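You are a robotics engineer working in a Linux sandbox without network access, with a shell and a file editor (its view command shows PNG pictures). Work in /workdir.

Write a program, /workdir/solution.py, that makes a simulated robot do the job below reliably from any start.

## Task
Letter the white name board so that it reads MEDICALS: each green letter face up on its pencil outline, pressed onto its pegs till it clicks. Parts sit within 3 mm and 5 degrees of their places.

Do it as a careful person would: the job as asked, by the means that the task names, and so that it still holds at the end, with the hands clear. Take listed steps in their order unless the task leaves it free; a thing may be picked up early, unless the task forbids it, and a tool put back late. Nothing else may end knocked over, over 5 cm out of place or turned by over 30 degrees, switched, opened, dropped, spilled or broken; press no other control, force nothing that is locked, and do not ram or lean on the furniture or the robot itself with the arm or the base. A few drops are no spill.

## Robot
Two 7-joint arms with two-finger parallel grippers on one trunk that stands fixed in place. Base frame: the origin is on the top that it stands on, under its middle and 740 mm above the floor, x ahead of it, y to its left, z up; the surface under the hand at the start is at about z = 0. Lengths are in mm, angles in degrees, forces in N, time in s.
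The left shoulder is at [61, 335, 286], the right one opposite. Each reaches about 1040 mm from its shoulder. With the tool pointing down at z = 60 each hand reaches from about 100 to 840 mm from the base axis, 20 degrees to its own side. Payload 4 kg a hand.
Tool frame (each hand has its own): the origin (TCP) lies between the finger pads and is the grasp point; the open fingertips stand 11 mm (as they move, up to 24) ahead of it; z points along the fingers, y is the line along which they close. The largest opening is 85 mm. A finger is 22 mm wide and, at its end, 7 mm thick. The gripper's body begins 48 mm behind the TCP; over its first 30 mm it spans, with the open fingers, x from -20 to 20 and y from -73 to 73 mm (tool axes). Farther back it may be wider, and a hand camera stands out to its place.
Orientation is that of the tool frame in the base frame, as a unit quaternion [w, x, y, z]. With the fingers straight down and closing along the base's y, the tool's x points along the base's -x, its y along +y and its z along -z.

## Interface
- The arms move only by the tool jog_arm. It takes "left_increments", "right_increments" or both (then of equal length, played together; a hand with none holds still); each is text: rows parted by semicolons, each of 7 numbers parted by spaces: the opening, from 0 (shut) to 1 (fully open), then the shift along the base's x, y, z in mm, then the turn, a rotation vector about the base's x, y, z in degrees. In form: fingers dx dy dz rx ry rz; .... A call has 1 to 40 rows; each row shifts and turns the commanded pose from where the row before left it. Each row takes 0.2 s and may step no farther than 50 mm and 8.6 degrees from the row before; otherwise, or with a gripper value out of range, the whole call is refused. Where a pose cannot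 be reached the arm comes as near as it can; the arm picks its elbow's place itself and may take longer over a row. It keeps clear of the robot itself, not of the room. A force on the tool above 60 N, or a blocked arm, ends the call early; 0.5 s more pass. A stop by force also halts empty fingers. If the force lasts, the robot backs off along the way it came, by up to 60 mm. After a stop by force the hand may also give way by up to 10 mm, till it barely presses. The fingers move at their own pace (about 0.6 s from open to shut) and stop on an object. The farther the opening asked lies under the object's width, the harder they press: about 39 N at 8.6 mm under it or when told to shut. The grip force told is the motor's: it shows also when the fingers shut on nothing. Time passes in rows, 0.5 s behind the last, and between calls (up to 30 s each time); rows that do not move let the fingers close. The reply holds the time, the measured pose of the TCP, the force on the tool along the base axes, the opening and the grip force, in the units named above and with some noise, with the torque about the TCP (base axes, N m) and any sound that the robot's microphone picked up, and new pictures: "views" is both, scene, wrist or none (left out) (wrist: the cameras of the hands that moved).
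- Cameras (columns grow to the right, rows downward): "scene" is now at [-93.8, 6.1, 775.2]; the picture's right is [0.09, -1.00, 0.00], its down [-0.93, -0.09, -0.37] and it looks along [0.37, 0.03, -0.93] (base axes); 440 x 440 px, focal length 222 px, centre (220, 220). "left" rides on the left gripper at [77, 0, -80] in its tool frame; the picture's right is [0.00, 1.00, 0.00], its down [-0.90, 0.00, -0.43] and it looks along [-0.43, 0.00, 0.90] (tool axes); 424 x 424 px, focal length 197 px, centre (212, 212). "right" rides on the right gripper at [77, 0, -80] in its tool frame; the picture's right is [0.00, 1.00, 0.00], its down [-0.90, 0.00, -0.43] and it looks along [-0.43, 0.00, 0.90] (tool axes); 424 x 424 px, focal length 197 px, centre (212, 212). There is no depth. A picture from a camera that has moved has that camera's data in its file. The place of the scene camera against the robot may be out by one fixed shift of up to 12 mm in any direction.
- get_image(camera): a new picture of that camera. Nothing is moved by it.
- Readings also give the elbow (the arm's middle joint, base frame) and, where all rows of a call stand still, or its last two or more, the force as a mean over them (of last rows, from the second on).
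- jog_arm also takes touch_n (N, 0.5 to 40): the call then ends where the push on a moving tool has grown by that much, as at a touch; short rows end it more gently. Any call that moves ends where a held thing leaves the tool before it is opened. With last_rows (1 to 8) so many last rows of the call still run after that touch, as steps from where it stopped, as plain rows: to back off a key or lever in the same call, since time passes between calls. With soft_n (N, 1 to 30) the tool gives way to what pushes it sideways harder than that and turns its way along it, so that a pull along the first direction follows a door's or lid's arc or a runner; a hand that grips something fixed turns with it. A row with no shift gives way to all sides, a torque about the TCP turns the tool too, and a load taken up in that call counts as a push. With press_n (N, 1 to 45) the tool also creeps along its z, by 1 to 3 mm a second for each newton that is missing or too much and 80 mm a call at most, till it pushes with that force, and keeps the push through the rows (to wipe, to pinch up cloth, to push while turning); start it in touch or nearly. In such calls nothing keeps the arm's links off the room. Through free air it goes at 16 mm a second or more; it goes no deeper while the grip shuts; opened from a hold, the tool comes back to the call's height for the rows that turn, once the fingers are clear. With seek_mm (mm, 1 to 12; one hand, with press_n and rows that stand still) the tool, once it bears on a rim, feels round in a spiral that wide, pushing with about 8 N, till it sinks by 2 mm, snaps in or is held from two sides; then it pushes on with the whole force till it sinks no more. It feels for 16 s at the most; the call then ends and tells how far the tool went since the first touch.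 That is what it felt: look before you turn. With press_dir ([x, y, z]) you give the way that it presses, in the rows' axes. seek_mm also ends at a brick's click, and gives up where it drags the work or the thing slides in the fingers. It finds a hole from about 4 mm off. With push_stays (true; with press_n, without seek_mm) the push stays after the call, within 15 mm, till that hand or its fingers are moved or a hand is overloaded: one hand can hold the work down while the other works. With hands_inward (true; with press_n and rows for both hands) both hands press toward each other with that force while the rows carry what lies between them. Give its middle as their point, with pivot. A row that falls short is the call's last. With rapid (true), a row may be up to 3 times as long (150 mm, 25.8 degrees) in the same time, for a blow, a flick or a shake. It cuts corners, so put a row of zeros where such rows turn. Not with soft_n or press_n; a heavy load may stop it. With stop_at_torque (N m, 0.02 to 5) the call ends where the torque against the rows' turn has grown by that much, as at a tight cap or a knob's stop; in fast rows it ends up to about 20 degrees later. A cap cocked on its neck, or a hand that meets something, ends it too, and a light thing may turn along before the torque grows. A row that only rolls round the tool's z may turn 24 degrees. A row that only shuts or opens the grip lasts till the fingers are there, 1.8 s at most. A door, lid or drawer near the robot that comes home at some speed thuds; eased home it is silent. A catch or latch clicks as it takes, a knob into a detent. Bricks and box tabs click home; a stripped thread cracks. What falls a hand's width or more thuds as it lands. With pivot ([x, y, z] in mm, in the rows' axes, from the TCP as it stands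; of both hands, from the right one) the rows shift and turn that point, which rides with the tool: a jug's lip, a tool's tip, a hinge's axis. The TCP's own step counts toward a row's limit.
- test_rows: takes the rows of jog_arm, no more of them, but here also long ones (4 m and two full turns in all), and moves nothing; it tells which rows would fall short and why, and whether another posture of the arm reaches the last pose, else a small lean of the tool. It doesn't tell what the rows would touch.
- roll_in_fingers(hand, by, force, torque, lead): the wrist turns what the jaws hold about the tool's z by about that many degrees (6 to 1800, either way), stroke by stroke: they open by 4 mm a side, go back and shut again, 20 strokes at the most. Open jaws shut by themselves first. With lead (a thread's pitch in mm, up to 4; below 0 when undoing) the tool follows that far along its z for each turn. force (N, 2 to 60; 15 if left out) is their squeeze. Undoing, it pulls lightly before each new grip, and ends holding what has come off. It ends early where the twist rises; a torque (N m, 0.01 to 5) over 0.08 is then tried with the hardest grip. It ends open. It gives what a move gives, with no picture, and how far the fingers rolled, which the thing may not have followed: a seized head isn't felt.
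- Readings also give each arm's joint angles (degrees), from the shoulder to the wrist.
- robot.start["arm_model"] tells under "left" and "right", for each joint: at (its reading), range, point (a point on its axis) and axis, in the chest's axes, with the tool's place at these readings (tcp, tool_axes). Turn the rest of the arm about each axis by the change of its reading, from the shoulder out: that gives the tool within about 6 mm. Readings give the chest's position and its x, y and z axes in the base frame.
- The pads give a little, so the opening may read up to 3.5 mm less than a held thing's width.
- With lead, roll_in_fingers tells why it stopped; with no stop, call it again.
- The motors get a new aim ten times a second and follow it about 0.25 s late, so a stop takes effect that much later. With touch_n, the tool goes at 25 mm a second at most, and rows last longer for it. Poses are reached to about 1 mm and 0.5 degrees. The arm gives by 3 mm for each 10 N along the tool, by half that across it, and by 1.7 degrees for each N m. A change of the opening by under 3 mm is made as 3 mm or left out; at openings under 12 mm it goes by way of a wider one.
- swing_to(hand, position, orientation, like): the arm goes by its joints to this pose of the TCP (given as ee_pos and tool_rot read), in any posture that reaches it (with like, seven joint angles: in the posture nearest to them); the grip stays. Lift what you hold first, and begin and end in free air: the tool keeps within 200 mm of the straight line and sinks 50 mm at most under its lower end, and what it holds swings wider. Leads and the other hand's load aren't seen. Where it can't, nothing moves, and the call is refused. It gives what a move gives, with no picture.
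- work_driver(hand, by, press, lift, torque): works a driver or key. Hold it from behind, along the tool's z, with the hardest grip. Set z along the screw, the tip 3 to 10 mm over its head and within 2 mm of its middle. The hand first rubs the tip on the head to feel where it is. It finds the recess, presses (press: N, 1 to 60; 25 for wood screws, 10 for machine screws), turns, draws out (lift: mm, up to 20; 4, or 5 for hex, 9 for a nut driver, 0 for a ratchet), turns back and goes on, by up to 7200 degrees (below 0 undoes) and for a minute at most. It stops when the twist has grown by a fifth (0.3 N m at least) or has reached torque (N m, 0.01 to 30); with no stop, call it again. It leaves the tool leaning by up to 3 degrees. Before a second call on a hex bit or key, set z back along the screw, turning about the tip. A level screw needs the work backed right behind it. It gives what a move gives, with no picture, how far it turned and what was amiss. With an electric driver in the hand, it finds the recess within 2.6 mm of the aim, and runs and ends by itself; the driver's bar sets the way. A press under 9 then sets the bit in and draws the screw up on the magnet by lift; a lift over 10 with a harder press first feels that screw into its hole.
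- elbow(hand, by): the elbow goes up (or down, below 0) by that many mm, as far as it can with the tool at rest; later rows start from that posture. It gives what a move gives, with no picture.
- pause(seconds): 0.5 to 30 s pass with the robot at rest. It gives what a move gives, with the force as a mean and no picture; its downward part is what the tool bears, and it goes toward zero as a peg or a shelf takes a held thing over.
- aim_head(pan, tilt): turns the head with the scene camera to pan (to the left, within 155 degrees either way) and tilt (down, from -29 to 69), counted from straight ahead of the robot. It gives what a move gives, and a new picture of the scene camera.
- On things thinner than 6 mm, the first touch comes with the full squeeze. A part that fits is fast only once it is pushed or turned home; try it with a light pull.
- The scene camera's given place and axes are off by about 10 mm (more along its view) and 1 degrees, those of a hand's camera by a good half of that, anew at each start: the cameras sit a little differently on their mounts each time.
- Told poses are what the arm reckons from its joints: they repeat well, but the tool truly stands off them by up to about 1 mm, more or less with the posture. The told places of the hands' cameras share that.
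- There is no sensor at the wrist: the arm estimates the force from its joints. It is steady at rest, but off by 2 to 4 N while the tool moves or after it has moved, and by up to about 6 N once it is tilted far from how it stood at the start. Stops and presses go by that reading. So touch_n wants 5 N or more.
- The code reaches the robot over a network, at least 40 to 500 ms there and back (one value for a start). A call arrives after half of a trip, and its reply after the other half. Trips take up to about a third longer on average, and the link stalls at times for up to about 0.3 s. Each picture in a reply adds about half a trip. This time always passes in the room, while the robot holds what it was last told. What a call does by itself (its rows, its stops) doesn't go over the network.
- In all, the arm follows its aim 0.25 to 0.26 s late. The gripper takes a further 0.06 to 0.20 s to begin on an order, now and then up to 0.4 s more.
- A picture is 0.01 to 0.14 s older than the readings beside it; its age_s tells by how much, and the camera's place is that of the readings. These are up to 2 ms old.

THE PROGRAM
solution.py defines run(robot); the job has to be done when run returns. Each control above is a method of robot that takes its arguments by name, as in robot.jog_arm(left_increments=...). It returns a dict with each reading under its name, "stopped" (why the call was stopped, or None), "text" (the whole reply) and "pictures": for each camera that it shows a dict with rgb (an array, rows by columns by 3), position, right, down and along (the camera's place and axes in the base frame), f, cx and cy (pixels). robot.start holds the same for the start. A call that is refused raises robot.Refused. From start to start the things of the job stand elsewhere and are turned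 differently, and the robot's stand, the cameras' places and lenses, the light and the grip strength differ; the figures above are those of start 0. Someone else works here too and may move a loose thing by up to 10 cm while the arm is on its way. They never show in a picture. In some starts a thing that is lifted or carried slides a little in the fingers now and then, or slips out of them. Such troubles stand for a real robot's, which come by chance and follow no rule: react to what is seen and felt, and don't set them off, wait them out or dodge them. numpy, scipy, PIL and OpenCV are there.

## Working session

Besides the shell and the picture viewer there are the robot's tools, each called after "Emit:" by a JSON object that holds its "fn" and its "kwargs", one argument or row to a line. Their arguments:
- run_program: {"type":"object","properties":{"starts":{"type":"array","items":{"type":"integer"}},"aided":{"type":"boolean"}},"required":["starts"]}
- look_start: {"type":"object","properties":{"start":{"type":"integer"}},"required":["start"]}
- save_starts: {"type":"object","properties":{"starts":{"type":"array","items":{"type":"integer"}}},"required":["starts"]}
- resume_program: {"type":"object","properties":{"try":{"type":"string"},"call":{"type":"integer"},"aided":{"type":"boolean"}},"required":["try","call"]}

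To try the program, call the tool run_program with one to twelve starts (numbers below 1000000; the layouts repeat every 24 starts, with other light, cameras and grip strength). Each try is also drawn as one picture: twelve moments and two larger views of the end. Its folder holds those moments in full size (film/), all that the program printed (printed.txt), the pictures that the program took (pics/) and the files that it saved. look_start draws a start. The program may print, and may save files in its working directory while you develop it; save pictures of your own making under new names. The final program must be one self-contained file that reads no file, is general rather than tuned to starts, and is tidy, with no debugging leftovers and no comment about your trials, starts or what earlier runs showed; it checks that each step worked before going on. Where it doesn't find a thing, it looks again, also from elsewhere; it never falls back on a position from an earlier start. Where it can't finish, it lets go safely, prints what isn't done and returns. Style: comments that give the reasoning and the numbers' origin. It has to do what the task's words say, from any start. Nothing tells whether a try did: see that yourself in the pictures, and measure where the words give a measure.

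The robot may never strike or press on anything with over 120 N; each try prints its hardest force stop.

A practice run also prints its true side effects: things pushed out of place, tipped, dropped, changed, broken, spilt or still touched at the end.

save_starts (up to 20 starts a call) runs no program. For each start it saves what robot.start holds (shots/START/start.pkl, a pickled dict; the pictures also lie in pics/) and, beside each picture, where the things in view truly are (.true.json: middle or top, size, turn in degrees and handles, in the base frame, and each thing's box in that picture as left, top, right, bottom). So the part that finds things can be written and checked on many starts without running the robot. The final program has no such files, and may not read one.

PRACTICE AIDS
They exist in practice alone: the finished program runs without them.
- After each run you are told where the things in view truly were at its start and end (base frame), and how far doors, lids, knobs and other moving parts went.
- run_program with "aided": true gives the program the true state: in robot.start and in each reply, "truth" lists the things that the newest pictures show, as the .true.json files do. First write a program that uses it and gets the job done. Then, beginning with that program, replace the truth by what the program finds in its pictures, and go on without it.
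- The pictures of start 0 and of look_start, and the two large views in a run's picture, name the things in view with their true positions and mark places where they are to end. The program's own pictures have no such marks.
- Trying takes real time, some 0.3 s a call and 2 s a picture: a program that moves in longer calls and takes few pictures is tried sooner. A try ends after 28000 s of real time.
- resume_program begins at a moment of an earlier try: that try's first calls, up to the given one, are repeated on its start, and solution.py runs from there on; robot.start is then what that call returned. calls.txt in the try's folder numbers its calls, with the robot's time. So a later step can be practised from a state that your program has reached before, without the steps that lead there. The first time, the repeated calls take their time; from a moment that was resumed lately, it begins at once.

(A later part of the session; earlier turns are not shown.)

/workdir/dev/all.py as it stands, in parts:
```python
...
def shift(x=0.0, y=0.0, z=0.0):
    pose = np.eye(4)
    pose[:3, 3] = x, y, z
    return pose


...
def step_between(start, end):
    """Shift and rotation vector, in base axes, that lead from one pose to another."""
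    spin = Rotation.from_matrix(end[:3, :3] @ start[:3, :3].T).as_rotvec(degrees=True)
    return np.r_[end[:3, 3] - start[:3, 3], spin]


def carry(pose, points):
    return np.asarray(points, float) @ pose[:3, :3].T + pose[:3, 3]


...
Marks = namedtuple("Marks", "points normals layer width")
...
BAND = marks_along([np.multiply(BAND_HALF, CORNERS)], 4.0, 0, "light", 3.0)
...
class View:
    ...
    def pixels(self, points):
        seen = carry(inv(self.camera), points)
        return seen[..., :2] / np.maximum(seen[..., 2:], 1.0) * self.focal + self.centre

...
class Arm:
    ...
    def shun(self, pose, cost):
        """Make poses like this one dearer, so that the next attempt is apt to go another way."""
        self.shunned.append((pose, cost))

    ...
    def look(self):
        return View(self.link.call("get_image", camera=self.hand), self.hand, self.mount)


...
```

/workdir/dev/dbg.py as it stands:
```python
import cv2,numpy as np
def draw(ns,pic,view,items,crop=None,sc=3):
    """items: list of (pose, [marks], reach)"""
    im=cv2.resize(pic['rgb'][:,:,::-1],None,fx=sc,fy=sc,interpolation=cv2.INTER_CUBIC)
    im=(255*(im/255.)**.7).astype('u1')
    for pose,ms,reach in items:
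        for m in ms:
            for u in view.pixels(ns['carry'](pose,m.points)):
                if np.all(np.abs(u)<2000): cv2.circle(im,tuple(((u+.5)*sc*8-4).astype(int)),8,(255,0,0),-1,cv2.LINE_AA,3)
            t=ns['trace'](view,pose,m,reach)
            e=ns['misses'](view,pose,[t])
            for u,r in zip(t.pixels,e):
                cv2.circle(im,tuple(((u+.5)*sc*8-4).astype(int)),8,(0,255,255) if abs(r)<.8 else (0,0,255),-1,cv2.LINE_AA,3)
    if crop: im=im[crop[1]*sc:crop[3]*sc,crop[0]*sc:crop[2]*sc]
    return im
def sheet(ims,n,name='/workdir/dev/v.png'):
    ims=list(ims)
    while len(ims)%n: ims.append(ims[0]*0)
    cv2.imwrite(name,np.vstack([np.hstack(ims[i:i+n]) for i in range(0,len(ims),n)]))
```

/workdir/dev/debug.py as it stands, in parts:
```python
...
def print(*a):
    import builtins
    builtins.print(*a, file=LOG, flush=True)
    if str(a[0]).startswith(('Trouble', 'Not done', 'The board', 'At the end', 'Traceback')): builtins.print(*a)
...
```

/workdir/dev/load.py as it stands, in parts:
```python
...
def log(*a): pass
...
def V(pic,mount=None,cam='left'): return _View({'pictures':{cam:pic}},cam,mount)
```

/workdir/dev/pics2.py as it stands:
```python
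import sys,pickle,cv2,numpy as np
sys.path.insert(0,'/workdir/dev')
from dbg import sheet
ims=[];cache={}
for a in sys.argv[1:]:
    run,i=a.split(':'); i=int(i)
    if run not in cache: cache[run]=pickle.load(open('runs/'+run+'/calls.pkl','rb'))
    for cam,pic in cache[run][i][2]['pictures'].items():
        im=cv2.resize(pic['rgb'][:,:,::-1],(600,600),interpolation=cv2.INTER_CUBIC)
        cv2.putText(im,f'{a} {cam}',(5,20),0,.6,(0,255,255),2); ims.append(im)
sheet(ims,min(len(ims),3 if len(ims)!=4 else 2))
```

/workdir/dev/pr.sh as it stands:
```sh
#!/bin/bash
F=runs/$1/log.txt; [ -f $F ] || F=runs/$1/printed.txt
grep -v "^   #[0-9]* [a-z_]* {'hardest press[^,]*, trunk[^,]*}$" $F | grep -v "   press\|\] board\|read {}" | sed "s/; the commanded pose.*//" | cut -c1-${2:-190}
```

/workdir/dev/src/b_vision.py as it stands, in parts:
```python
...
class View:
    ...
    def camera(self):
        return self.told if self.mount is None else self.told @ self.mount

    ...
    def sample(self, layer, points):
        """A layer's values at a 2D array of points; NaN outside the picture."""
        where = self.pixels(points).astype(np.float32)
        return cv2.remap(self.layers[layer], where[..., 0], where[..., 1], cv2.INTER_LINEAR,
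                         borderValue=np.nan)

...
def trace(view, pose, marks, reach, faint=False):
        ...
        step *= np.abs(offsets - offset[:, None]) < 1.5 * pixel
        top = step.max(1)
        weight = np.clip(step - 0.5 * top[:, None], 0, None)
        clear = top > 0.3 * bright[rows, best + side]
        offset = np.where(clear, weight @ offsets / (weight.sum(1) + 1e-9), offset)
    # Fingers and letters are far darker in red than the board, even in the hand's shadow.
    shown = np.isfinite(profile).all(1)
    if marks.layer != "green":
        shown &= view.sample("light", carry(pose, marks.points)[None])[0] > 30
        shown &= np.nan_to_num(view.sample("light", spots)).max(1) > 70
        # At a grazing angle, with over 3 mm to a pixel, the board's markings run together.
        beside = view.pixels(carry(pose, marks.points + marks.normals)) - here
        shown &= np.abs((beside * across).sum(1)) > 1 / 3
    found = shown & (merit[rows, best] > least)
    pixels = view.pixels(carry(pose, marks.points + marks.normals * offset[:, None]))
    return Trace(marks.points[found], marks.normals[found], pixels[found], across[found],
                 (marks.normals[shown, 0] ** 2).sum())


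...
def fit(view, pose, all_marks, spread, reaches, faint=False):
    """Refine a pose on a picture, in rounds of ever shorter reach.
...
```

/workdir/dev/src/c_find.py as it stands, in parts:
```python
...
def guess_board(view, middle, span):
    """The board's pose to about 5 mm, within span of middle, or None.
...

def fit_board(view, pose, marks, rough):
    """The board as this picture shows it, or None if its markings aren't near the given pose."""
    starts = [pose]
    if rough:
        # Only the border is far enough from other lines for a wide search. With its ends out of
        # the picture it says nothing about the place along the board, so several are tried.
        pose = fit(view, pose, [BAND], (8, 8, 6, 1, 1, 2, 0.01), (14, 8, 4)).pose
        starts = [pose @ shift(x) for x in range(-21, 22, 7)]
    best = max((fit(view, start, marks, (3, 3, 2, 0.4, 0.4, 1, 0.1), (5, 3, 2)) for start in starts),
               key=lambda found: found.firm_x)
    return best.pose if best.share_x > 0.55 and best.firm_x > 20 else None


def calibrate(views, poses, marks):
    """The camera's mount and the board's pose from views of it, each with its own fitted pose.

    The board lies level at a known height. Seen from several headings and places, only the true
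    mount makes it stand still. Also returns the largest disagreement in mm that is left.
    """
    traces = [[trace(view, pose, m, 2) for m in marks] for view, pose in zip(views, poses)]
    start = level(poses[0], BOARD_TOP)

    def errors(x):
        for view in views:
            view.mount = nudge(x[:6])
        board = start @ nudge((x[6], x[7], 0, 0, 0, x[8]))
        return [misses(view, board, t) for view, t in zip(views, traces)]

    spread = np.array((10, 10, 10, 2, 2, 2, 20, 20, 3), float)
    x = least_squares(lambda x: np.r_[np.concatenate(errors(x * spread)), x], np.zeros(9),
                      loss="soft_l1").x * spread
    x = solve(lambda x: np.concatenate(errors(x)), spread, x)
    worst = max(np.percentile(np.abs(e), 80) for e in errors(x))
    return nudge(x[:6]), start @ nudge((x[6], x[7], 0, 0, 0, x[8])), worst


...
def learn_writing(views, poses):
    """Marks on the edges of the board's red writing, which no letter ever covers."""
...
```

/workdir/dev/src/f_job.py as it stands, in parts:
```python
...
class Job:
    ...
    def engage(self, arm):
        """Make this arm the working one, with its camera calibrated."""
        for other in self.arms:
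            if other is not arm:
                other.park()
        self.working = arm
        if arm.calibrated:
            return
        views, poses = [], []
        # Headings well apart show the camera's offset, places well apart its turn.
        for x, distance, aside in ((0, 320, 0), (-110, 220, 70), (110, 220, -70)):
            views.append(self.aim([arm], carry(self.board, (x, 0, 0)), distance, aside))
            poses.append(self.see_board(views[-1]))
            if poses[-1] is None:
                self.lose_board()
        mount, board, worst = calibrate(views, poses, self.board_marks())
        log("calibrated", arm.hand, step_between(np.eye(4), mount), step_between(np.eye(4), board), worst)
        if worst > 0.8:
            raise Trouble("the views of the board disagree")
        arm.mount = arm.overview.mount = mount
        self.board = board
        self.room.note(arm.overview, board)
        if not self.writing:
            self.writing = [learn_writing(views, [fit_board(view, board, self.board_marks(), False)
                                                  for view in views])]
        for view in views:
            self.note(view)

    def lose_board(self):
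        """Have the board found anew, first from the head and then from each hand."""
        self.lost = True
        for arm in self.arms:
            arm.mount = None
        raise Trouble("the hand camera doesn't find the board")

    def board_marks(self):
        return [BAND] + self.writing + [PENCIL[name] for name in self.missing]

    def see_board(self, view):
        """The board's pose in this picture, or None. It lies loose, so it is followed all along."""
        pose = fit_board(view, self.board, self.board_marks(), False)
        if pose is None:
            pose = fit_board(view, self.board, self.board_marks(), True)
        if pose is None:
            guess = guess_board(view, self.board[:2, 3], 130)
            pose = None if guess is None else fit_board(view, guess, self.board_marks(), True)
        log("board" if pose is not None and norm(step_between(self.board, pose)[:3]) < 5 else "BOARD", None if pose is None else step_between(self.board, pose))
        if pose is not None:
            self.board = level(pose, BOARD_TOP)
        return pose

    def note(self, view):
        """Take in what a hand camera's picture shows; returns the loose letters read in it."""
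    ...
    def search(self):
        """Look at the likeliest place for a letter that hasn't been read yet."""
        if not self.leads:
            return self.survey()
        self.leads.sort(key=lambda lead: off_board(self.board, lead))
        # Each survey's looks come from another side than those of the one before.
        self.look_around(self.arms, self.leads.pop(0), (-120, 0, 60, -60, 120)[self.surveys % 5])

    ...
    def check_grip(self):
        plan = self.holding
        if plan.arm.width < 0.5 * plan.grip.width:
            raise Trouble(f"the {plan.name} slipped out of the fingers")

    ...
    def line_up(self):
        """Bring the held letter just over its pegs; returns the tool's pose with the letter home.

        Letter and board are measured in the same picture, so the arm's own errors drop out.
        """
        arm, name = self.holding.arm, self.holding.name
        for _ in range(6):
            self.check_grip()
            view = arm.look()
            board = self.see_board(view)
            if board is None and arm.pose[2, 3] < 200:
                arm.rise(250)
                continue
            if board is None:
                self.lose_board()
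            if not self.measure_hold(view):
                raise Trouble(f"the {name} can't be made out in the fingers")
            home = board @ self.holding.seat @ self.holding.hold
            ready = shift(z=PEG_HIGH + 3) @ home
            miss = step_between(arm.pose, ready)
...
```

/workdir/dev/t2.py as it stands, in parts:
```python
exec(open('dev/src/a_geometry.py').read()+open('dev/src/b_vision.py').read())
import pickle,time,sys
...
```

View /workdir/dev/v.png

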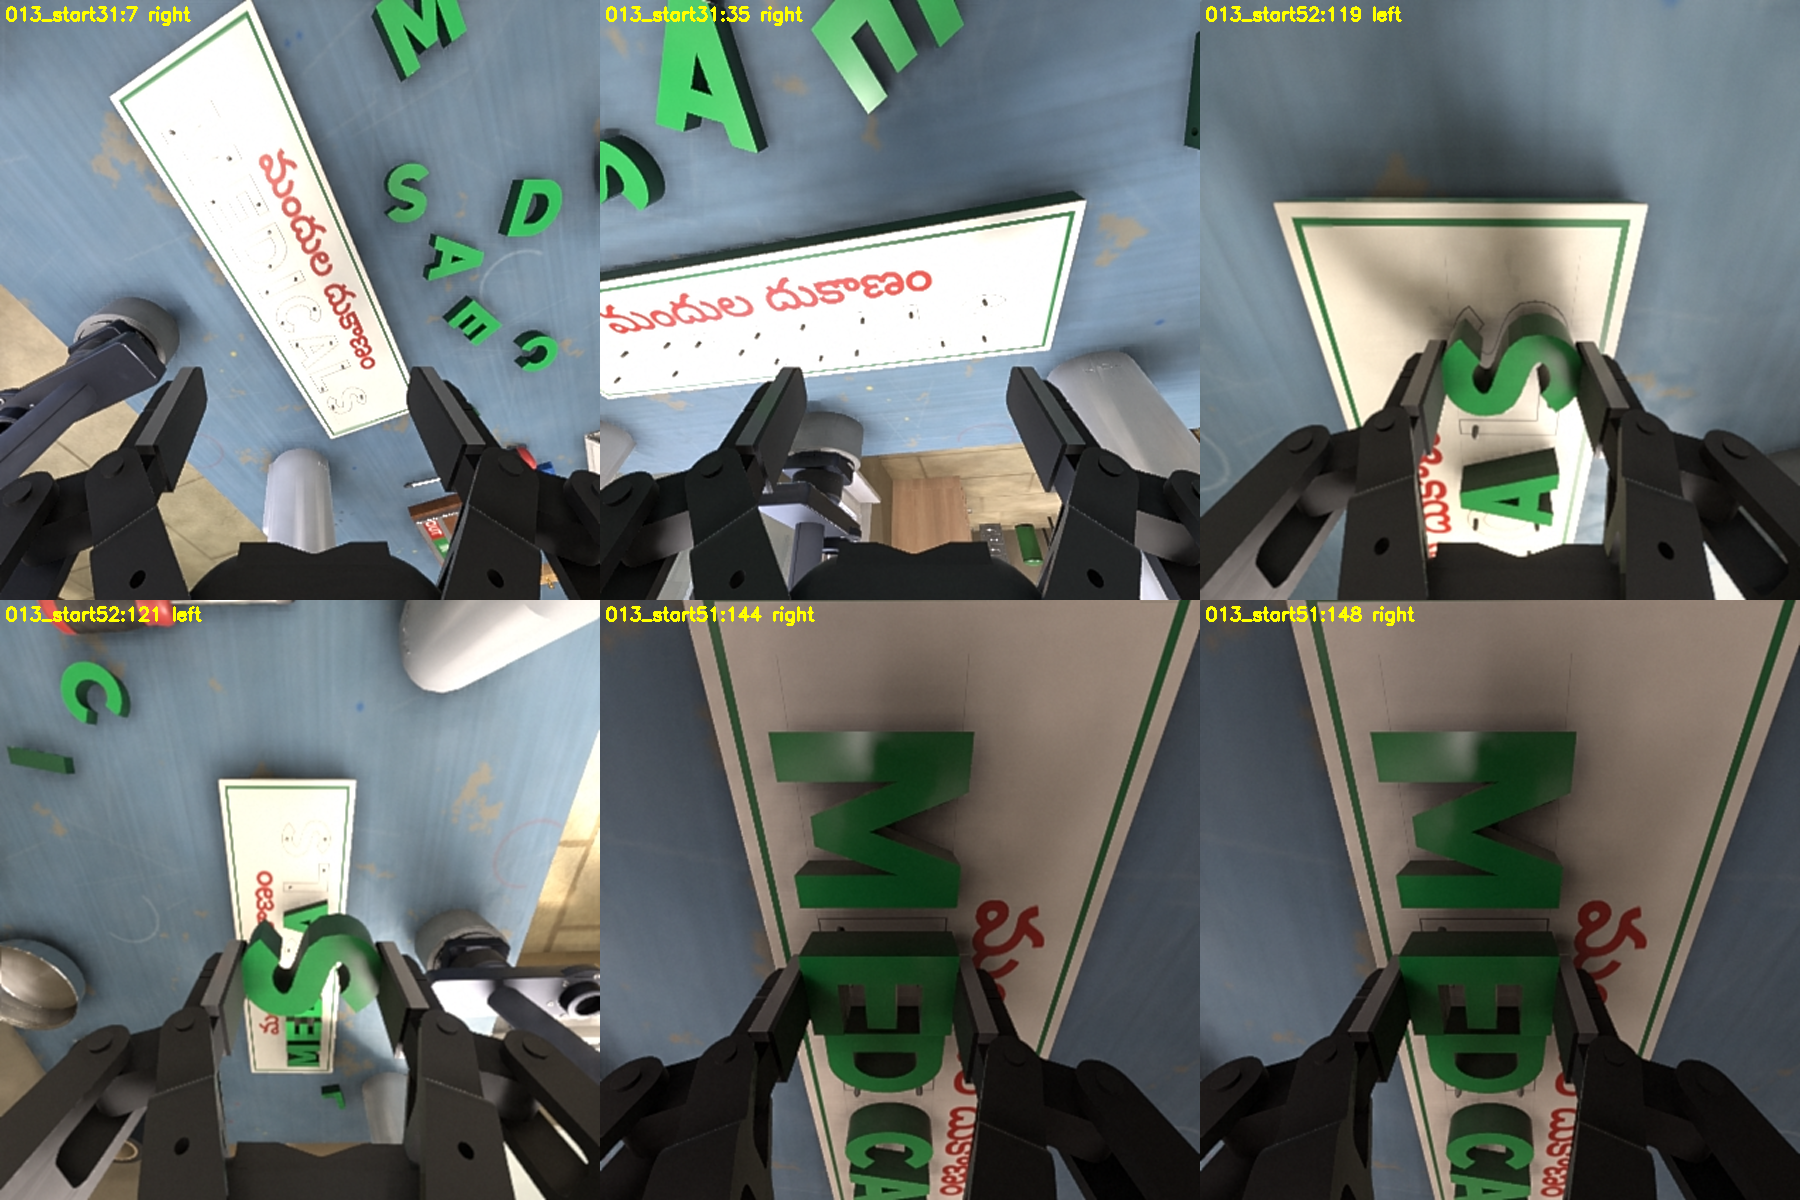

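```bash
cd /workdir && python3 - <<'E'
import re
p='dev/src/b_vision.py'; s=open(p).read()
old='''    found = shown & (merit[rows, best] > least)
'''
new='''    found = shown & (merit[rows, best] > least)
    if 0 < marks.width < 1:
        # Where the white is blown out, a pencil line may vanish.
        shown &= found | (np.median(profile, 1) < 248)
'''
assert old in s; open(p,'w').write(s.replace(old,new))
E
cat > dev/t34.py <<'E'
exec(open('dev/load.py').read())
D=pickle.load(open('dev/boards13.pkl','rb'))
rng=np.random.default_rng(0)
good=[];bad=[];fails=[]
for k,(run,pic,mount,board,marks,miss) in enumerate(D):
    cal=np.allclose(mount,np.eye(4))
    if not (cal or k%3==0 or run.endswith(('31','52'))): continue
    v=V(pic,None if cal else mount); marks=[Marks(*m) for m in marks]
    pose=fit_board(v,board,marks,False)
    how=0
    if pose is None: pose=fit_board(v,board,marks,True); how=1
    if pose is None:
        fails.append((k,run,cal,round(v.camera[2,3]),len(miss))); continue
    f=fit(v,pose,marks,(3,3,2,.4,.4,1,.1),(5,3,2))
    d=step_between(board,f.pose)
    good.append((f.share_x,f.firm_x,len(miss),v.camera[2,3],norm(d[:3]),k,how,cal))
    for _ in range(2):
        dx=rng.choice([-1,1])*rng.uniform(6,30)
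        g=fit(v,f.pose@shift(dx),marks,(3,3,2,.4,.4,1,.1),(5,3,2))
        if norm(step_between(f.pose,g.pose)[:3])>1.5: bad.append((g.share_x,g.firm_x,len(miss),v.camera[2,3],dx,k))
good=np.array(good);bad=np.array(bad)
print(fails)
print(good[np.argsort(good[:,0])][:12]); print(np.percentile(good[:,0],[5,25,50]),np.sort(good[:,1])[:8])
print(bad[np.argsort(-bad[:,0])][:8])
E
time python3 dev/t34.py
```

```text
[(12, '013_start51', True, 306, 8), (36, '013_start51', False, 119, 3), (70, '013_start52', False, 326, 4), (123, '013_start34', True, 325, 8), (160, '013_start36', True, 308, 8), (192, '013_start38', True, 306, 8)]
[[  0.61 117.64   4.   126.37   0.17  69.     0.     0.  ]
 [  0.61 114.86   4.   127.04   0.16  75.     0.     0.  ]
 [  0.63  91.65   3.   137.05   0.35  81.     0.     0.  ]
 [  0.66 140.51   3.   180.62   0.32  82.     0.     0.  ]
 [  0.66  90.27   8.   307.8   14.43   8.     0.     1.  ]
 [  0.68 146.93   2.   180.62   0.46  85.     0.     0.  ]
 [  0.69 148.34   1.   168.8    0.25 219.     0.     0.  ]
 [  0.69 117.6    5.   146.94   0.61  24.     0.     0.  ]
 [  0.7   55.87   8.   307.9   14.89   0.     0.     1.  ]
 [  0.71 189.42   8.   217.7    7.23  51.     0.     1.  ]
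 [  0.71 211.94   7.   178.57   0.37 171.     0.     0.  ]
 [  0.72  70.2    8.   307.8   14.1    6.     0.     1.  ]]
[0.69 0.79 0.85] [37.74 51.26 54.58 55.87 61.45 63.78 69.13 70.2 ]
[[  0.93 174.15   8.   307.8  -16.14   6.  ]
 [  0.93 174.48   8.   307.8   -6.68   6.  ]
 [  0.92 232.1    8.   307.8  -15.21   8.  ]
 [  0.59  39.43   8.   307.6  -27.91   1.  ]
 [  0.41 104.71   8.   307.4  -10.59 224.  ]
 [  0.39  28.97   8.   186.4    9.24  10.  ]
 [  0.38  40.44   8.   307.6  -25.52   1.  ]
 [  0.36 114.97   8.   216.5   10.21 193.  ]]
real	1m5.388s
user	1m4.525s
sys	0m0.224s
```

```bash
cd /workdir && cat dev/dbg.py | head -60; cat > dev/t35.py <<'E'
exec(open('dev/load.py').read())
D=pickle.load(open('dev/boards13.pkl','rb'))
ims=[]
for k in map(int,sys.argv[1:]):
    run,pic,mount,board,marks,miss=D[k]
    cal=np.allclose(mount,np.eye(4))
    v=V(pic,None if cal else mount); marks=[Marks(*m) for m in marks]
    p0=fit(v, board, [BAND], (8, 8, 6, 1, 1, 2, 0.01), (14, 8, 4))
    print(k,run,step_between(board,p0.pose),p0[1:])
    for x in range(-21,22,7):
        f=fit(v,p0.pose@shift(x),marks,(3,3,2,.4,.4,1,.1),(5,3,2))
        print('  ',x,step_between(board,f.pose),np.array(f[1:]))
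    pose=fit_board(v,board,marks,True)
    im=cv2.resize(pic['rgb'],None,fx=2,fy=2,interpolation=cv2.INTER_CUBIC)
    for P,c in ((board,(0,0,255)),(pose,(255,0,255))):
        if P is None: continue
        for m in marks[:1]+marks[-8:]:
            for q in v.pixels(carry(P,m.points)): cv2.circle(im,(int(q[0]*2+1),int(q[1]*2+1)),1,c,-1)
    ims.append(im)
cv2.imwrite('dev/v.png',np.hstack(ims)[...,::-1])
E
python3 dev/t35.py 6 8
```

```text
import cv2,numpy as np
def draw(ns,pic,view,items,crop=None,sc=3):
    """items: list of (pose, [marks], reach)"""
    im=cv2.resize(pic['rgb'][:,:,::-1],None,fx=sc,fy=sc,interpolation=cv2.INTER_CUBIC)
    im=(255*(im/255.)**.7).astype('u1')
    for pose,ms,reach in items:
        for m in ms:
            for u in view.pixels(ns['carry'](pose,m.points)):
                if np.all(np.abs(u)<2000): cv2.circle(im,tuple(((u+.5)*sc*8-4).astype(int)),8,(255,0,0),-1,cv2.LINE_AA,3)
            t=ns['trace'](view,pose,m,reach)
            e=ns['misses'](view,pose,[t])
            for u,r in zip(t.pixels,e):
                cv2.circle(im,tuple(((u+.5)*sc*8-4).astype(int)),8,(0,255,255) if abs(r)<.8 else (0,0,255),-1,cv2.LINE_AA,3)
    if crop: im=im[crop[1]*sc:crop[3]*sc,crop[0]*sc:crop[2]*sc]
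    return im
def sheet(ims,n,name='/workdir/dev/v.png'):
    ims=list(ims)
    while len(ims)%n: ims.append(ims[0]*0)
    cv2.imwrite(name,np.vstack([np.hstack(ims[i:i+n]) for i in range(0,len(ims),n)]))
6 013_start31 [ 9.37  9.64  1.94 -0.31  0.22 -1.09] (np.float64(0.9305555555555556), np.float64(0.9152542372881356), np.float64(54.0))
   -21 [ 9.72 30.08  1.58 -0.28  0.21 -1.09] [ 0.33  0.2  18.74]
   -14 [ 9.56 21.66  1.41 -0.28  0.32 -1.09] [ 0.38  0.39 45.85]
   -7 [ 9.66 14.85  2.78 -0.31  0.28 -1.08] [ 0.4   0.24 19.92]
   0 [ 9.38  9.68  1.94 -0.32  0.25 -1.08] [  0.66   0.93 174.15]
   7 [10.72  7.91 10.21 -0.32 -0.11 -1.09] [ 0.37  0.52 49.89]
   14 [ 9.06 -2.83  1.89 -0.24  0.05 -1.1 ] [ 0.38  0.43 57.82]
   21 [ 8.95 -8.74  1.7  -0.24  0.17 -1.09] [ 0.32  0.23 20.7 ]
8 013_start31 [ 9.79  9.81  2.11 -0.3   0.23 -1.1 ] (np.float64(0.9340277777777778), np.float64(0.9152542372881356), np.float64(54.0))
   -21 [10.17 30.3   1.9  -0.3   0.18 -1.11] [ 0.34  0.2  20.21]
   -14 [ 9.91 22.03  1.63 -0.34  0.03 -1.09] [ 0.43  0.49 75.71]
   -7 [ 9.91 21.89  1.47 -0.34  0.13 -1.09] [ 0.44  0.5  77.84]
   0 [ 9.8   9.86  2.08 -0.33  0.26 -1.1 ] [  0.76   0.92 232.1 ]
   7 [ 9.49 -2.69  1.93 -0.26  0.15 -1.11] [ 0.4   0.43 74.81]
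   14 [ 9.26 -3.52  0.94 -0.32  0.07 -1.1 ] [ 0.41  0.44 77.58]
   21 [ 9.33 -8.99  1.6  -0.2   0.23 -1.12] [ 0.34  0.24 25.33]
```

View /workdir/dev/v.png

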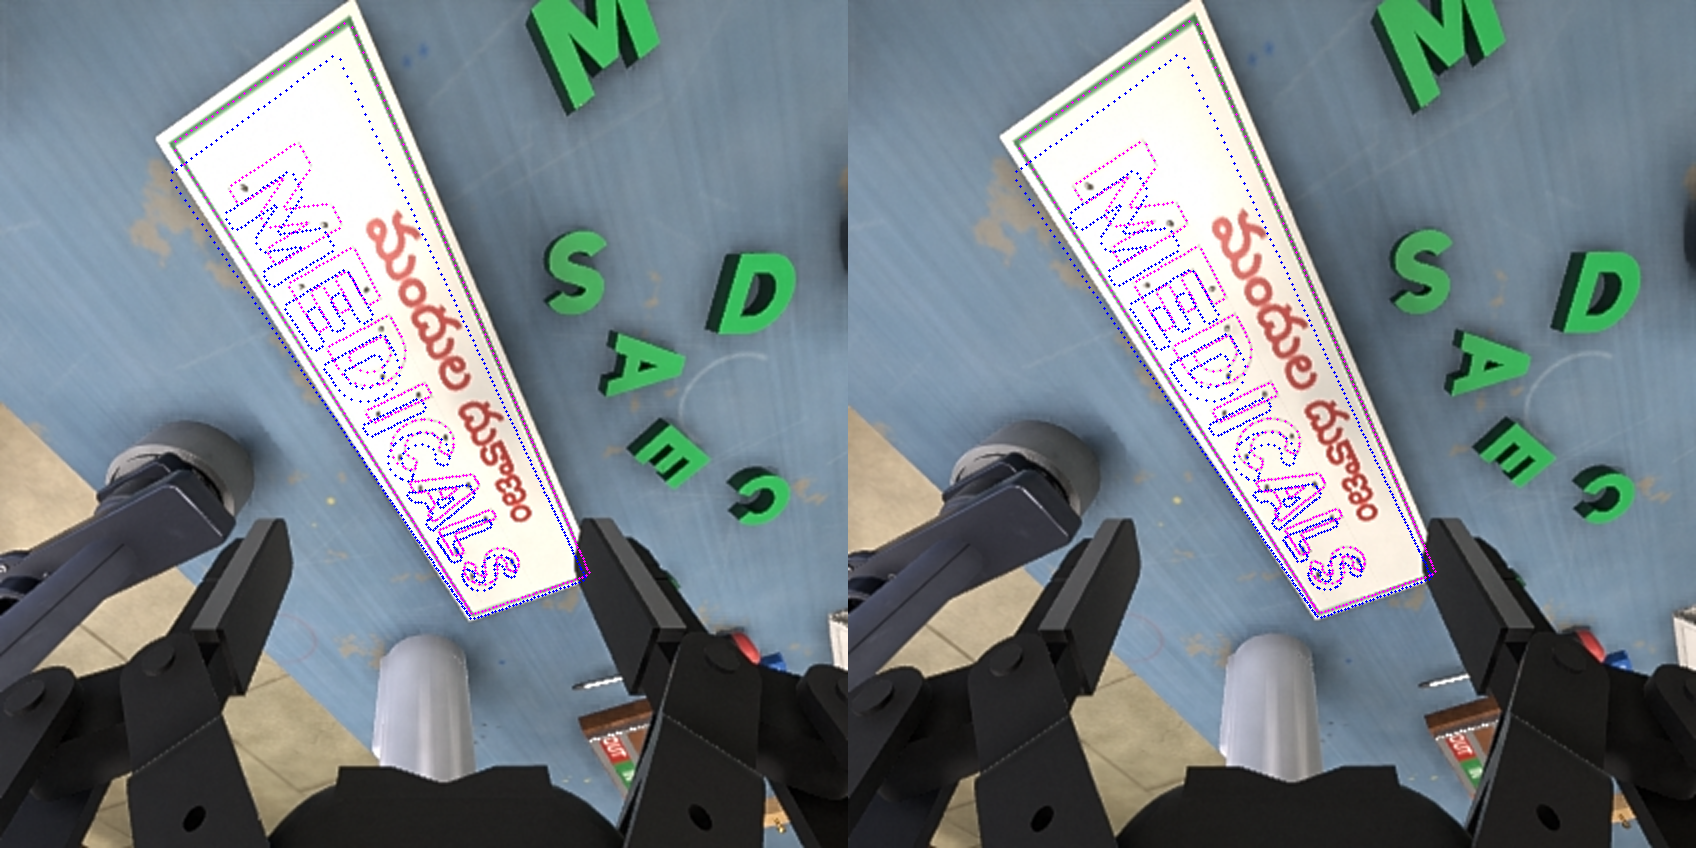

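```bash
cd /workdir && python3 - <<'E'
p='dev/src/c_find.py'; s=open(p).read()
a=s.index('def fit_board('); b=s.index('def calibrate(')
s=s[:a]+'''def fit_board(view, pose, marks):
    """The board as this picture shows it, or None if its markings aren't near the given pose."""

    def near(start):
        return fit(view, start, marks, (3, 3, 2, 0.4, 0.4, 1, 0.1), (5, 3, 2))

    best = near(pose)
    if best.share_x < 0.7 or norm(step_between(pose, best.pose)[:3]) > 3:
        # Only the border is far enough from other lines for a wide search. With its ends out of
        # the picture it says nothing about the place along the board, so several are tried.
        pose = fit(view, pose, [BAND], (8, 8, 6, 1, 1, 2, 0.01), (14, 8, 4)).pose
        best = max([best] + [near(pose @ shift(x)) for x in range(-21, 22, 7)],
                   key=lambda found: found.firm_x)
    return best.pose if best.share_x > 0.55 and best.firm_x > 20 else None


'''+s[b:]
open(p,'w').write(s)
p='dev/src/f_job.py'; s=open(p).read()
old=s[s.index("        pose = fit_board(view, self.board, self.board_marks(), False)\n"):s.index('        log("board" if')]
new='''        pose = fit_board(view, self.board, self.board_marks())
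        if pose is None:
            guess = guess_board(view, self.board[:2, 3], 130)
            pose = None if guess is None else fit_board(view, guess, self.board_marks())
'''
s=s.replace(old,new)
open(p,'w').write(s)
p='dev/src/b_vision.py'; s=open(p).read()
old='''        shown &= view.sample("light", carry(pose, marks.points)[None])[0] > 30
        shown &= np.nan_to_num(view.sample("light", spots)).max(1) > 70
'''
new='''        shown &= view.sample("light", carry(pose, marks.points)[None])[0] > 30
        shown &= np.nan_to_num(view.sample("light", spots) - view.sample("green", spots)).max(1) > 70
'''
assert old in s; open(p,'w').write(s.replace(old,new))
E
cat > dev/t34.py <<'E'
exec(open('dev/load.py').read())
D=pickle.load(open('dev/boards13.pkl','rb'))
rng=np.random.default_rng(0)
good=[];bad=[];fails=[]
for k,(run,pic,mount,board,marks,miss) in enumerate(D):
    cal=np.allclose(mount,np.eye(4))
    if not (cal or k%3==0 or run.endswith(('31','52','51'))): continue
    v=V(pic,None if cal else mount); marks=[Marks(*m) for m in marks]
    pose=fit_board(v,board,marks)
    how=0
    if pose is None:
        g=guess_board(v,board[:2,3],130); how=1
        pose=None if g is None else fit_board(v,g,marks)
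    if pose is None:
        f=fit(v,board,marks,(3,3,2,.4,.4,1,.1),(5,3,2))
        fails.append((k,run,cal,round(v.camera[2,3]),len(miss),np.array(f[1:]))); continue
    f=fit(v,pose,marks,(3,3,2,.4,.4,1,.1),(5,3,2))
    d=step_between(board,f.pose)
    good.append((f.share_x,f.firm_x,len(miss),v.camera[2,3],norm(d[:3]),k,how,cal))
    for _ in range(2):
        dx=rng.choice([-1,1])*rng.uniform(6,30)
        g=fit(v,f.pose@shift(dx),marks,(3,3,2,.4,.4,1,.1),(5,3,2))
        if norm(step_between(f.pose,g.pose)[:3])>1.5: bad.append((g.share_x,g.firm_x,len(miss),v.camera[2,3],dx,k))
good=np.array(good);bad=np.array(bad)
for f in fails: print(f)
print(good[np.argsort(good[:,0])][:12]); print(np.percentile(good[:,0],[5,25,50]),np.sort(good[:,1])[:8]); print(good[good[:,6]>0])
print(bad[np.argsort(-bad[:,0])][:8])
E
time python3 dev/t34.py
```

```text
(34, '013_start51', False, 119, 3, array([ 0.32,  0.42, 61.31]))
(36, '013_start51', False, 119, 3, array([ 0.29,  0.41, 58.18]))
(38, '013_start51', False, 118, 3, array([ 0.35,  0.5 , 76.48]))
[[  0.63 117.36   4.   126.37   0.17  69.     0.     0.  ]
 [  0.64 114.86   4.   127.04   0.16  75.     0.     0.  ]
 [  0.68  91.72   3.   137.05   0.35  81.     0.     0.  ]
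 [  0.68 117.86   5.   146.94   0.61  24.     0.     0.  ]
 [  0.69 147.51   1.   168.8    0.24 219.     0.     0.  ]
 [  0.7  146.93   2.   180.62   0.47  85.     0.     0.  ]
 [  0.71 189.42   8.   217.7    7.23  51.     0.     1.  ]
 [  0.71 136.76   1.   118.93   0.27  46.     0.     0.  ]
 [  0.71  95.17   5.   102.92   0.07  25.     0.     0.  ]
 [  0.72 140.51   3.   180.62   0.31  82.     0.     0.  ]
 [  0.72 171.43   3.   163.56   0.55  33.     0.     0.  ]
 [  0.72 211.94   7.   178.57   0.37 171.     0.     0.  ]]
[0.71 0.8  0.86] [37.74 51.26 54.58 69.24 74.11 82.   87.32 89.03]
[[  0.88 327.26   8.   306.4   38.25  12.     1.     1.  ]
 [  0.83 299.87   8.   324.9   61.56 123.     1.     1.  ]
 [  0.91 333.72   8.   307.7   27.08 160.     1.     1.  ]
 [  0.87 321.24   8.   306.5   17.6  192.     1.     1.  ]]
[[  0.49  75.75   8.   307.8  -15.21   8.  ]
 [  0.45 125.13   8.   216.7  -13.72  13.  ]
 [  0.43  52.06   8.   216.9   17.68 226.  ]
 [  0.39  45.85   8.   307.8  -16.14   6.  ]
 [  0.39  28.97   8.   186.4    9.24  10.  ]
 [  0.37 115.97   8.   216.5   16.22 193.  ]
 [  0.37  96.9    8.   217.2   15.77  92.  ]
 [  0.36 112.33   8.   216.5    8.08 193.  ]]
real	1m36.789s
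user	1m36.481s
sys	0m0.190s
```

```bash
cd /workdir && python3 - <<'E'
p='dev/src/f_job.py'; s=open(p).read()
def rep(old,new):
    global s
    assert s.count(old)==1,old
    s=s.replace(old,new)
rep('''            poses.append(self.see_board(views[-1]))
            if poses[-1] is None:
                self.lose_board()
        mount, board, worst = calibrate(views, poses, self.board_marks())
''','''            poses.append(self.see_board(views[-1]))
            if poses[-1] is None:
                arm.shun(arm.pose, 2)
                self.lose_board()
        writing = self.writing or [learn_writing(views, poses)]
        mount, board, worst = calibrate(views, poses, self.board_marks())
''')
rep('''        self.board = board
        self.room.note(arm.overview, board)
        if not self.writing:
            self.writing = [learn_writing(views, [fit_board(view, board, self.board_marks(), False)
                                                  for view in views])]
''','''        self.board, self.writing = board, writing
        self.room.note(arm.overview, board)
''')
rep('''        arm, name = self.holding.arm, self.holding.name
        for _ in range(6):
            self.check_grip()
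            view = arm.look()
            board = self.see_board(view)
            if board is None and arm.pose[2, 3] < 200:
''','''        arm, name, board = self.holding.arm, self.holding.name, None
        for _ in range(6):
            self.check_grip()
            view = arm.look()
            # Low down, shade and letters may hide the markings; then the sight from above has to do.
            board = next((pose for pose in (self.see_board(view), board) if pose is not None), None)
            if board is None and arm.pose[2, 3] < 200:
''')
open(p,'w').write(s)
E
dev/pr.sh 013_start42 | grep -n -B8 -A8 "Trouble"
```

```text
24-   #30 jog_arm {'heard': 'snap'}
25-[34 t72] lies A 0.99 [ 0.01 -0.04  0.07 -0.02 -0.   -0.43]
26-[34 t72] PLAN I right 0.0 Grip(x=0, y=0, heading=0, width=54, pressing=inf) False tilt 60
27-[37 t78] section -1.75
28-[37 t78] side holes 0.04 0.9 183
29-[37 t78] read {'E': ([512.8, -196.1, 0.0], 0), 'I': ([448.8, -115.4, 6.2], 90)}
30-[37 t78] hover I [-1.67  1.76  0.   -0.   -0.    0.18]
31-[39 t84] grip I 0.0 54
32:Trouble: the fingers didn't close on the I
33-[40 t86] PLAN S right 1.21 Grip(x=0, y=0, heading=0, width=54, pressing=0) True tilt 0
34-[44 t94] read {'S': ([427.9, 89.4, 0.0], 0), 'M': ([493.3, 197.2, 0.0], 0)}
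35-[44 t94] hover S [-0.67  0.46  0.    0.    0.   -0.07]
36-[46 t100] grip S 53.5 54
37-[49 t106] hand S 0.95 0.93 1.00 [ 1.   -1.51  0.21  0.15 -0.34 -0.84]
38-[49 t106] miss S [  0.36  -0.68 -43.59  -0.32   0.06   0.38]
39-[51 t108] hand S 0.93 0.96 1.00 [-0.62  0.21 -0.38 -0.08  0.16  0.29]
40-[51 t108] miss S [ 0.59  0.49  0.54 -0.04  0.04 -0.36]
--
117-[180 t366] PLAN I left 0.15 Grip(x=0, y=0, heading=0, width=54, pressing=0) True tilt 0
118-[180 t366] via left 33.27 0.21 0.3 [  0. -24.   0.  20.   0.   4.   0.]
119-[184 t376] section 0.44
120-[184 t376] top holes -0.13
121-[184 t376] read {'I': ([476.0, -50.4, 0.0], 0)}
122-[184 t376] hover I [ 1.03 -0.38  0.    0.    0.    0.35]
123-[186 t382] grip I 54.0 54
124-[189 t387] hand I 0.76 0.61 0.42 [ 0.84  1.22  1.04 -0.11  0.03  0.09]
125:Trouble: the I can't be made out in the fingers
126-[190 t389] spot [400. -25.   0.] 0.0
127-[192 t394] hand I 1.00 0.99 1.00 [ 1.06  0.42  1.36 -0.04 -0.48 -0.11]
128-[195 t400] down [ 0.08  0.34  1.8   0.07 -0.25  0.  ]
129-[197 t404] PLAN I right 0.72 Grip(x=0, y=0, heading=0, width=54, pressing=0) True tilt 0
130-[201 t413] section 0.34
131-[201 t413] top holes -0.16
132-[201 t413] read {'I': ([395.7, -27.4, 0.0], 0)}
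133-[201 t413] hover I [-4.29 -2.37  0.    0.    0.   -1.02]
```

```bash
cd /workdir && for r in 38 39; do echo == $r; dev/pr.sh 013_start$r | grep -n -B6 -A6 "Trouble"; done
```

```text
== 38
30-[54 t110] PLAN E left 0.58 Grip(x=-2, y=0, heading=0, width=54, pressing=0) True tilt 0
31-[57 t117] section -1.69
32-[57 t117] side holes 0.02 0.27 200
33-[57 t117] read {'I': ([443.2, -165.5, 6.2], 90), 'E': ([505.3, -153.2, 0.0], 0), 'A': ([507.2, -74.6, 0.0], 0)}
34-[57 t117] hover E [-0.61  0.42  0.    0.    0.   -0.24]
35-[59 t123] grip E 0.0 54
36:Trouble: the fingers didn't close on the E
37-[60 t125] PLAN L left 0.71 Grip(x=-9, y=0, heading=0, width=54, pressing=0) True tilt 0
38-[64 t132] read {'L': ([398.2, 229.7, 0.0], 0)}
39-[64 t132] hover L [-0.42 -0.23  0.    0.    0.    0.23]
40-[66 t138] grip L 54.0 54
41-[69 t143] hand L 0.98 0.99 1.00 [ 1.27 -0.68  0.6  -0.16  0.01 -0.06]
42-[69 t143] miss L [  0.81   0.79 -44.19  -0.02   0.03   0.04]
== 39
113-[183 t414] via left 31.48 0.21 0.3 [  0. -24.   0.  20.   0.   4.   0.]
114-[187 t424] section 1.7
115-[187 t424] top holes 0.09
116-[187 t424] read {'I': ([500.4, -50.2, 0.0], 0)}
117-[187 t424] hover I [ 0.39 -0.16  0.    0.    0.   -0.02]
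118-[189 t430] grip I 0.0 54
119:Trouble: the fingers didn't close on the I
120-[194 t438] section 1.44
121-[194 t438] top holes 0.05
122-[194 t438] read {'I': ([516.3, -125.9, 0.0], 0)}
123-[194 t438] PLAN I left 0.55 Grip(x=0, y=0, heading=0, width=54, pressing=0) True tilt 0
124-[197 t442] section 1.56
125-[197 t442] top holes -0.12
```

```bash
cd /workdir && dev/pr.sh 013_start42 | sed -n 133,160p; python3 dev/pics2.py 013_start42:189 013_start42:192 013_start42:207
```

```text
[201 t413] hover I [-4.29 -2.37  0.    0.    0.   -1.02]
[204 t419] grip I 54.0 54
[207 t425] hand I 1.00 0.97 0.54 [ 0.81 -1.33  1.48 -0.13  0.07 -0.45]
[207 t425] miss I [ -2.01  -4.1  -45.16   0.14   0.29  -0.98]
[210 t428] hand I 1.00 0.99 1.00 [-1.76 -0.14 -1.2  -0.04  1.94 -0.23]
[210 t428] miss I [0.   1.12 1.96 1.67 0.03 0.06]
[212 t433] touch I [-0.1  -0.72  1.34 -0.21  0.12 -0.06] 2.3
   #216 jog_arm {'heard': 'snap'}
[220 t443] lies I 1.0 [ 0.09 -0.06 -0.07 -0.    0.    0.01]
[220 t443] PLAN L left 6.43 Grip(x=np.float64(-11.95), y=np.float64(4.000000000000001), heading=90, width=np.float64(11.64), pressing=inf) False tilt -20
[221 t447] via left 1.69 0.21 0.39 [ 20. -12.   0.  20.   0.  -8.   0.]
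[225 t454] read {'L': ([229.8, 424.3, 0.0], 0)}
[225 t454] hover L [-0.06  0.37  0.    0.    0.   -0.03]
[227 t460] grip L 12.0 11.64
[228 t462] spot [475. 375.   0.] -59.999999999999986
[228 t462] via left 1.69 0.21 0.39 [ 20. -12.   0.  20.   0.  -8.   0.]
[231 t467] hand L 0.70 0.44 1.00 [-0.9   0.57 -0.34  0.11 -0.73  0.34]
[234 t474] down [ 0.35 -0.49  0.23  0.05  0.17 -0.11]
[236 t477] PLAN L left 0.13 Grip(x=-9, y=0, heading=0, width=54, pressing=0) True tilt 0
[239 t484] read {'L': ([476.0, 374.9, 0.0], 0)}
[239 t484] hover L [ 0.96 -0.1   0.    0.    0.    0.4 ]
[241 t490] grip L 54.0 54
[244 t496] hand L 0.97 0.94 0.60 [ 0.16  1.01  1.06 -0.73 -0.79  1.79]
[244 t496] miss L [  2.48   3.13 -45.15   0.68  -0.82  -0.57]
[246 t499] hand L 0.91 0.98 0.92 [-1.35  0.11 -0.8   1.24  1.39 -1.61]
[246 t499] miss L [ 0.47 -0.85  0.77 -1.17  1.39  1.35]
[248 t500] hand L 0.88 0.98 0.92 [ 0.41  0.05 -0.24  0.09  0.17 -0.  ]
[248 t500] miss L [ 0.14  0.01 -0.25 -0.19  0.25 -0.12]
```

View /workdir/dev/v.png

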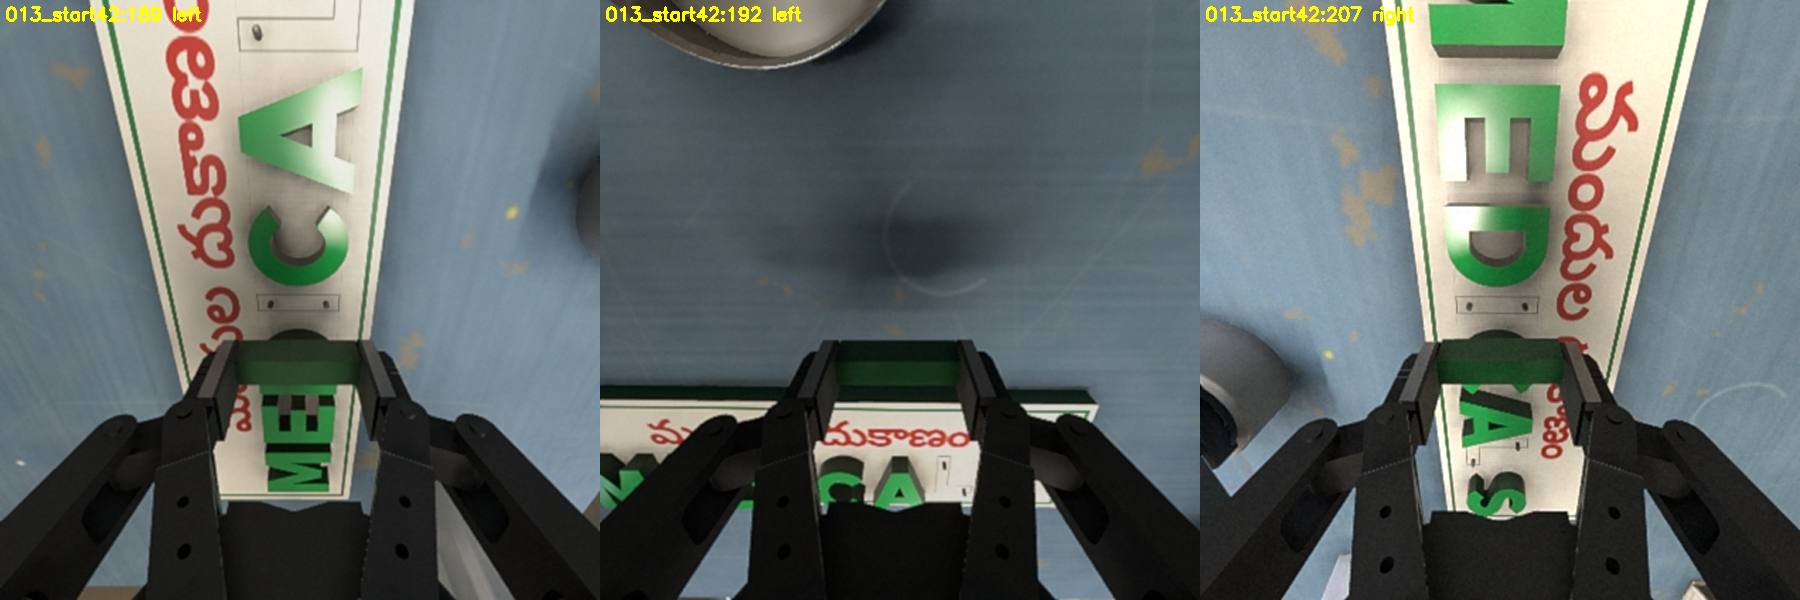

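```bash
cd /workdir && cat dev/mkhand.py; cat dev/t24.py; cat dev/replay.py
```

```text
exec(open('dev/load.py').read())
import replay as rp, builtins
out=pickle.load(open('dev/hands.pkl','rb')) if os.path.exists('dev/hands.pkl') else []
for run in sys.argv[1:]:
    C=calls(run)
    idx={id(p['rgb']):i for i,(n,k,r) in enumerate(C) if isinstance(r,dict) for p in r.get('pictures',{}).values()}
    text=open(f'runs/{run}/solution.py').read().split('# ================= development only')[0]
    text=text.replace('''    letter = tool @ inv(hold)
''','''    letter = tool @ inv(hold)
    HOOK(view,name,tool,hold,seated)
''',1).replace('class View:','class View0:').replace('def trace(','''class View(View0):
    def __init__(s,p,m=np.eye(4)): View0.__init__(s,p,m); s.pic=p
import builtins
HOOK=builtins.HOOK
def trace(''',1)
    def hook(v,name,tool,hold,seated):
        i=[i for i,(n,k,r) in enumerate(C) if n=='get_image' and np.array_equal(list(r['pictures'].values())[0]['rgb'],v.pic['rgb'])][0]
        out.append((run,i,v.pic,v.mount.copy(),name,tool.copy(),hold.copy(),dict(seated)))
    builtins.HOOK=hook
    open('/tmp/s%s.py'%run,'w').write(text)
    try: rp.replay(run,len(C),'/tmp/s%s.py'%run)
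    except AssertionError as e: print(run,'diverged',e)
    print(run,len(out))
pickle.dump(out,open('dev/hands.pkl','wb'))
exec(open('dev/load.py').read())
D=pickle.load(open('dev/hands.pkl','rb'))
rng=np.random.default_rng(1)
f0=fit; rec=[]
def fit(*a):
    r=f0(*a); rec.append(r); return r
G=[];B=[];S=[]
for run,i,pic,mount,name,tool,hold,seated in D:
    v=V(pic,mount)
    h=find_hold(v,name,tool,hold,seated); r=rec[-1]
    d=step_between(tool@inv(hold),tool@inv(h)) if h is not None else np.zeros(6)
    G.append((r.share,r.share_x))
    if r.share<.8 or r.share_x<.85: print(run,i,name,'%.2f %.2f'%(r.share,r.share_x),d)
    if h is None: continue
    for k in range(4):
        big=k>=2
        p=(rng.choice([-1,1])*rng.uniform(7,16) if big else rng.normal()*2,0,rng.normal()*1.5,0,rng.normal()*(8 if big else 4),0)
        h2=find_hold(v,name,tool,h@nudge(p),seated); r=rec[-1]
        e=step_between(tool@inv(h),tool@inv(h2)) if h2 is not None else None
        if e is None: (B if big else S).append((0,0,0))
        else: (B if big else S).append((1,norm(e[:2]),norm(e[3:])))
        if e is not None and (norm(e[:2])>2.5 or norm(e[3:])>6): print('   WRONG',run,i,name,np.array(p),e,'%.2f %.2f'%(r.share,r.share_x))
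G=np.array(G);B=np.array(B);S=np.array(S)
print('share',np.percentile(G[:,0],[2,10,50]),'share_x',np.percentile(G[:,1],[2,10,50]))
print('small: accepted',S[:,0].mean(),'err',np.percentile(S[S[:,0]>0,1:],[50,90,99],axis=0).T)
print('big: accepted',B[:,0].mean(),'err',np.percentile(B[B[:,0]>0,1:],[50,90,99],axis=0).T)
"""replay(run, upto) -> (namespace, job): runs the run's own solution.py on its recorded replies till call upto."""
import pickle,sys,builtins,numpy as np
class Stop(BaseException): pass
class Refused(Exception): pass
def replay(run,upto,src=None):
    C=pickle.load(open(f'/workdir/runs/{run}/calls.pkl','rb'))
    class R:
        start=C[0][2]; i=0
        def __getattr__(s,name):
            def call(**kw):
                R.i+=1
                if R.i>=upto: raise Stop()
                n,k,r=C[R.i]
                assert n==name,(R.i,n,name)
                if isinstance(r,str): raise Refused(r)
                return r
            return call
    R.Refused=Refused
    text=open(src or f'/workdir/runs/{run}/solution.py').read().split('# ================= development only')[0]
    ns={'log':lambda *a:None,'print':lambda *a:None}
    exec(compile(text,'sol','exec'),ns)
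    jobs=[]; J=ns['Job']; init=J.__init__
    def i2(s,r): init(s,r); jobs.append(s)
    J.__init__=i2
    try: ns['run'](R())
    except Stop: pass
    return ns,jobs[0],C
```

```bash
cd /workdir && python3 - <<'E'
import pickle
D=pickle.load(open('dev/hands.pkl','rb'))
from collections import Counter
print(Counter(d[0] for d in D))
E
time python3 dev/mkhand.py 013_start42 013_start52 013_start51 013_start39 013_start38 013_start36 2>&1 | tail
```

```text
Counter({'012_start25': 23, '012_start32': 21, '012_start33': 21, '012_start26': 19, '012_start28': 15, '012_start27': 8})
013_start42 128
013_start52 148
013_start51 169
013_start39 186
013_start38 203
013_start36 220
real	1m18.554s
user	1m39.039s
sys	0m0.972s
```

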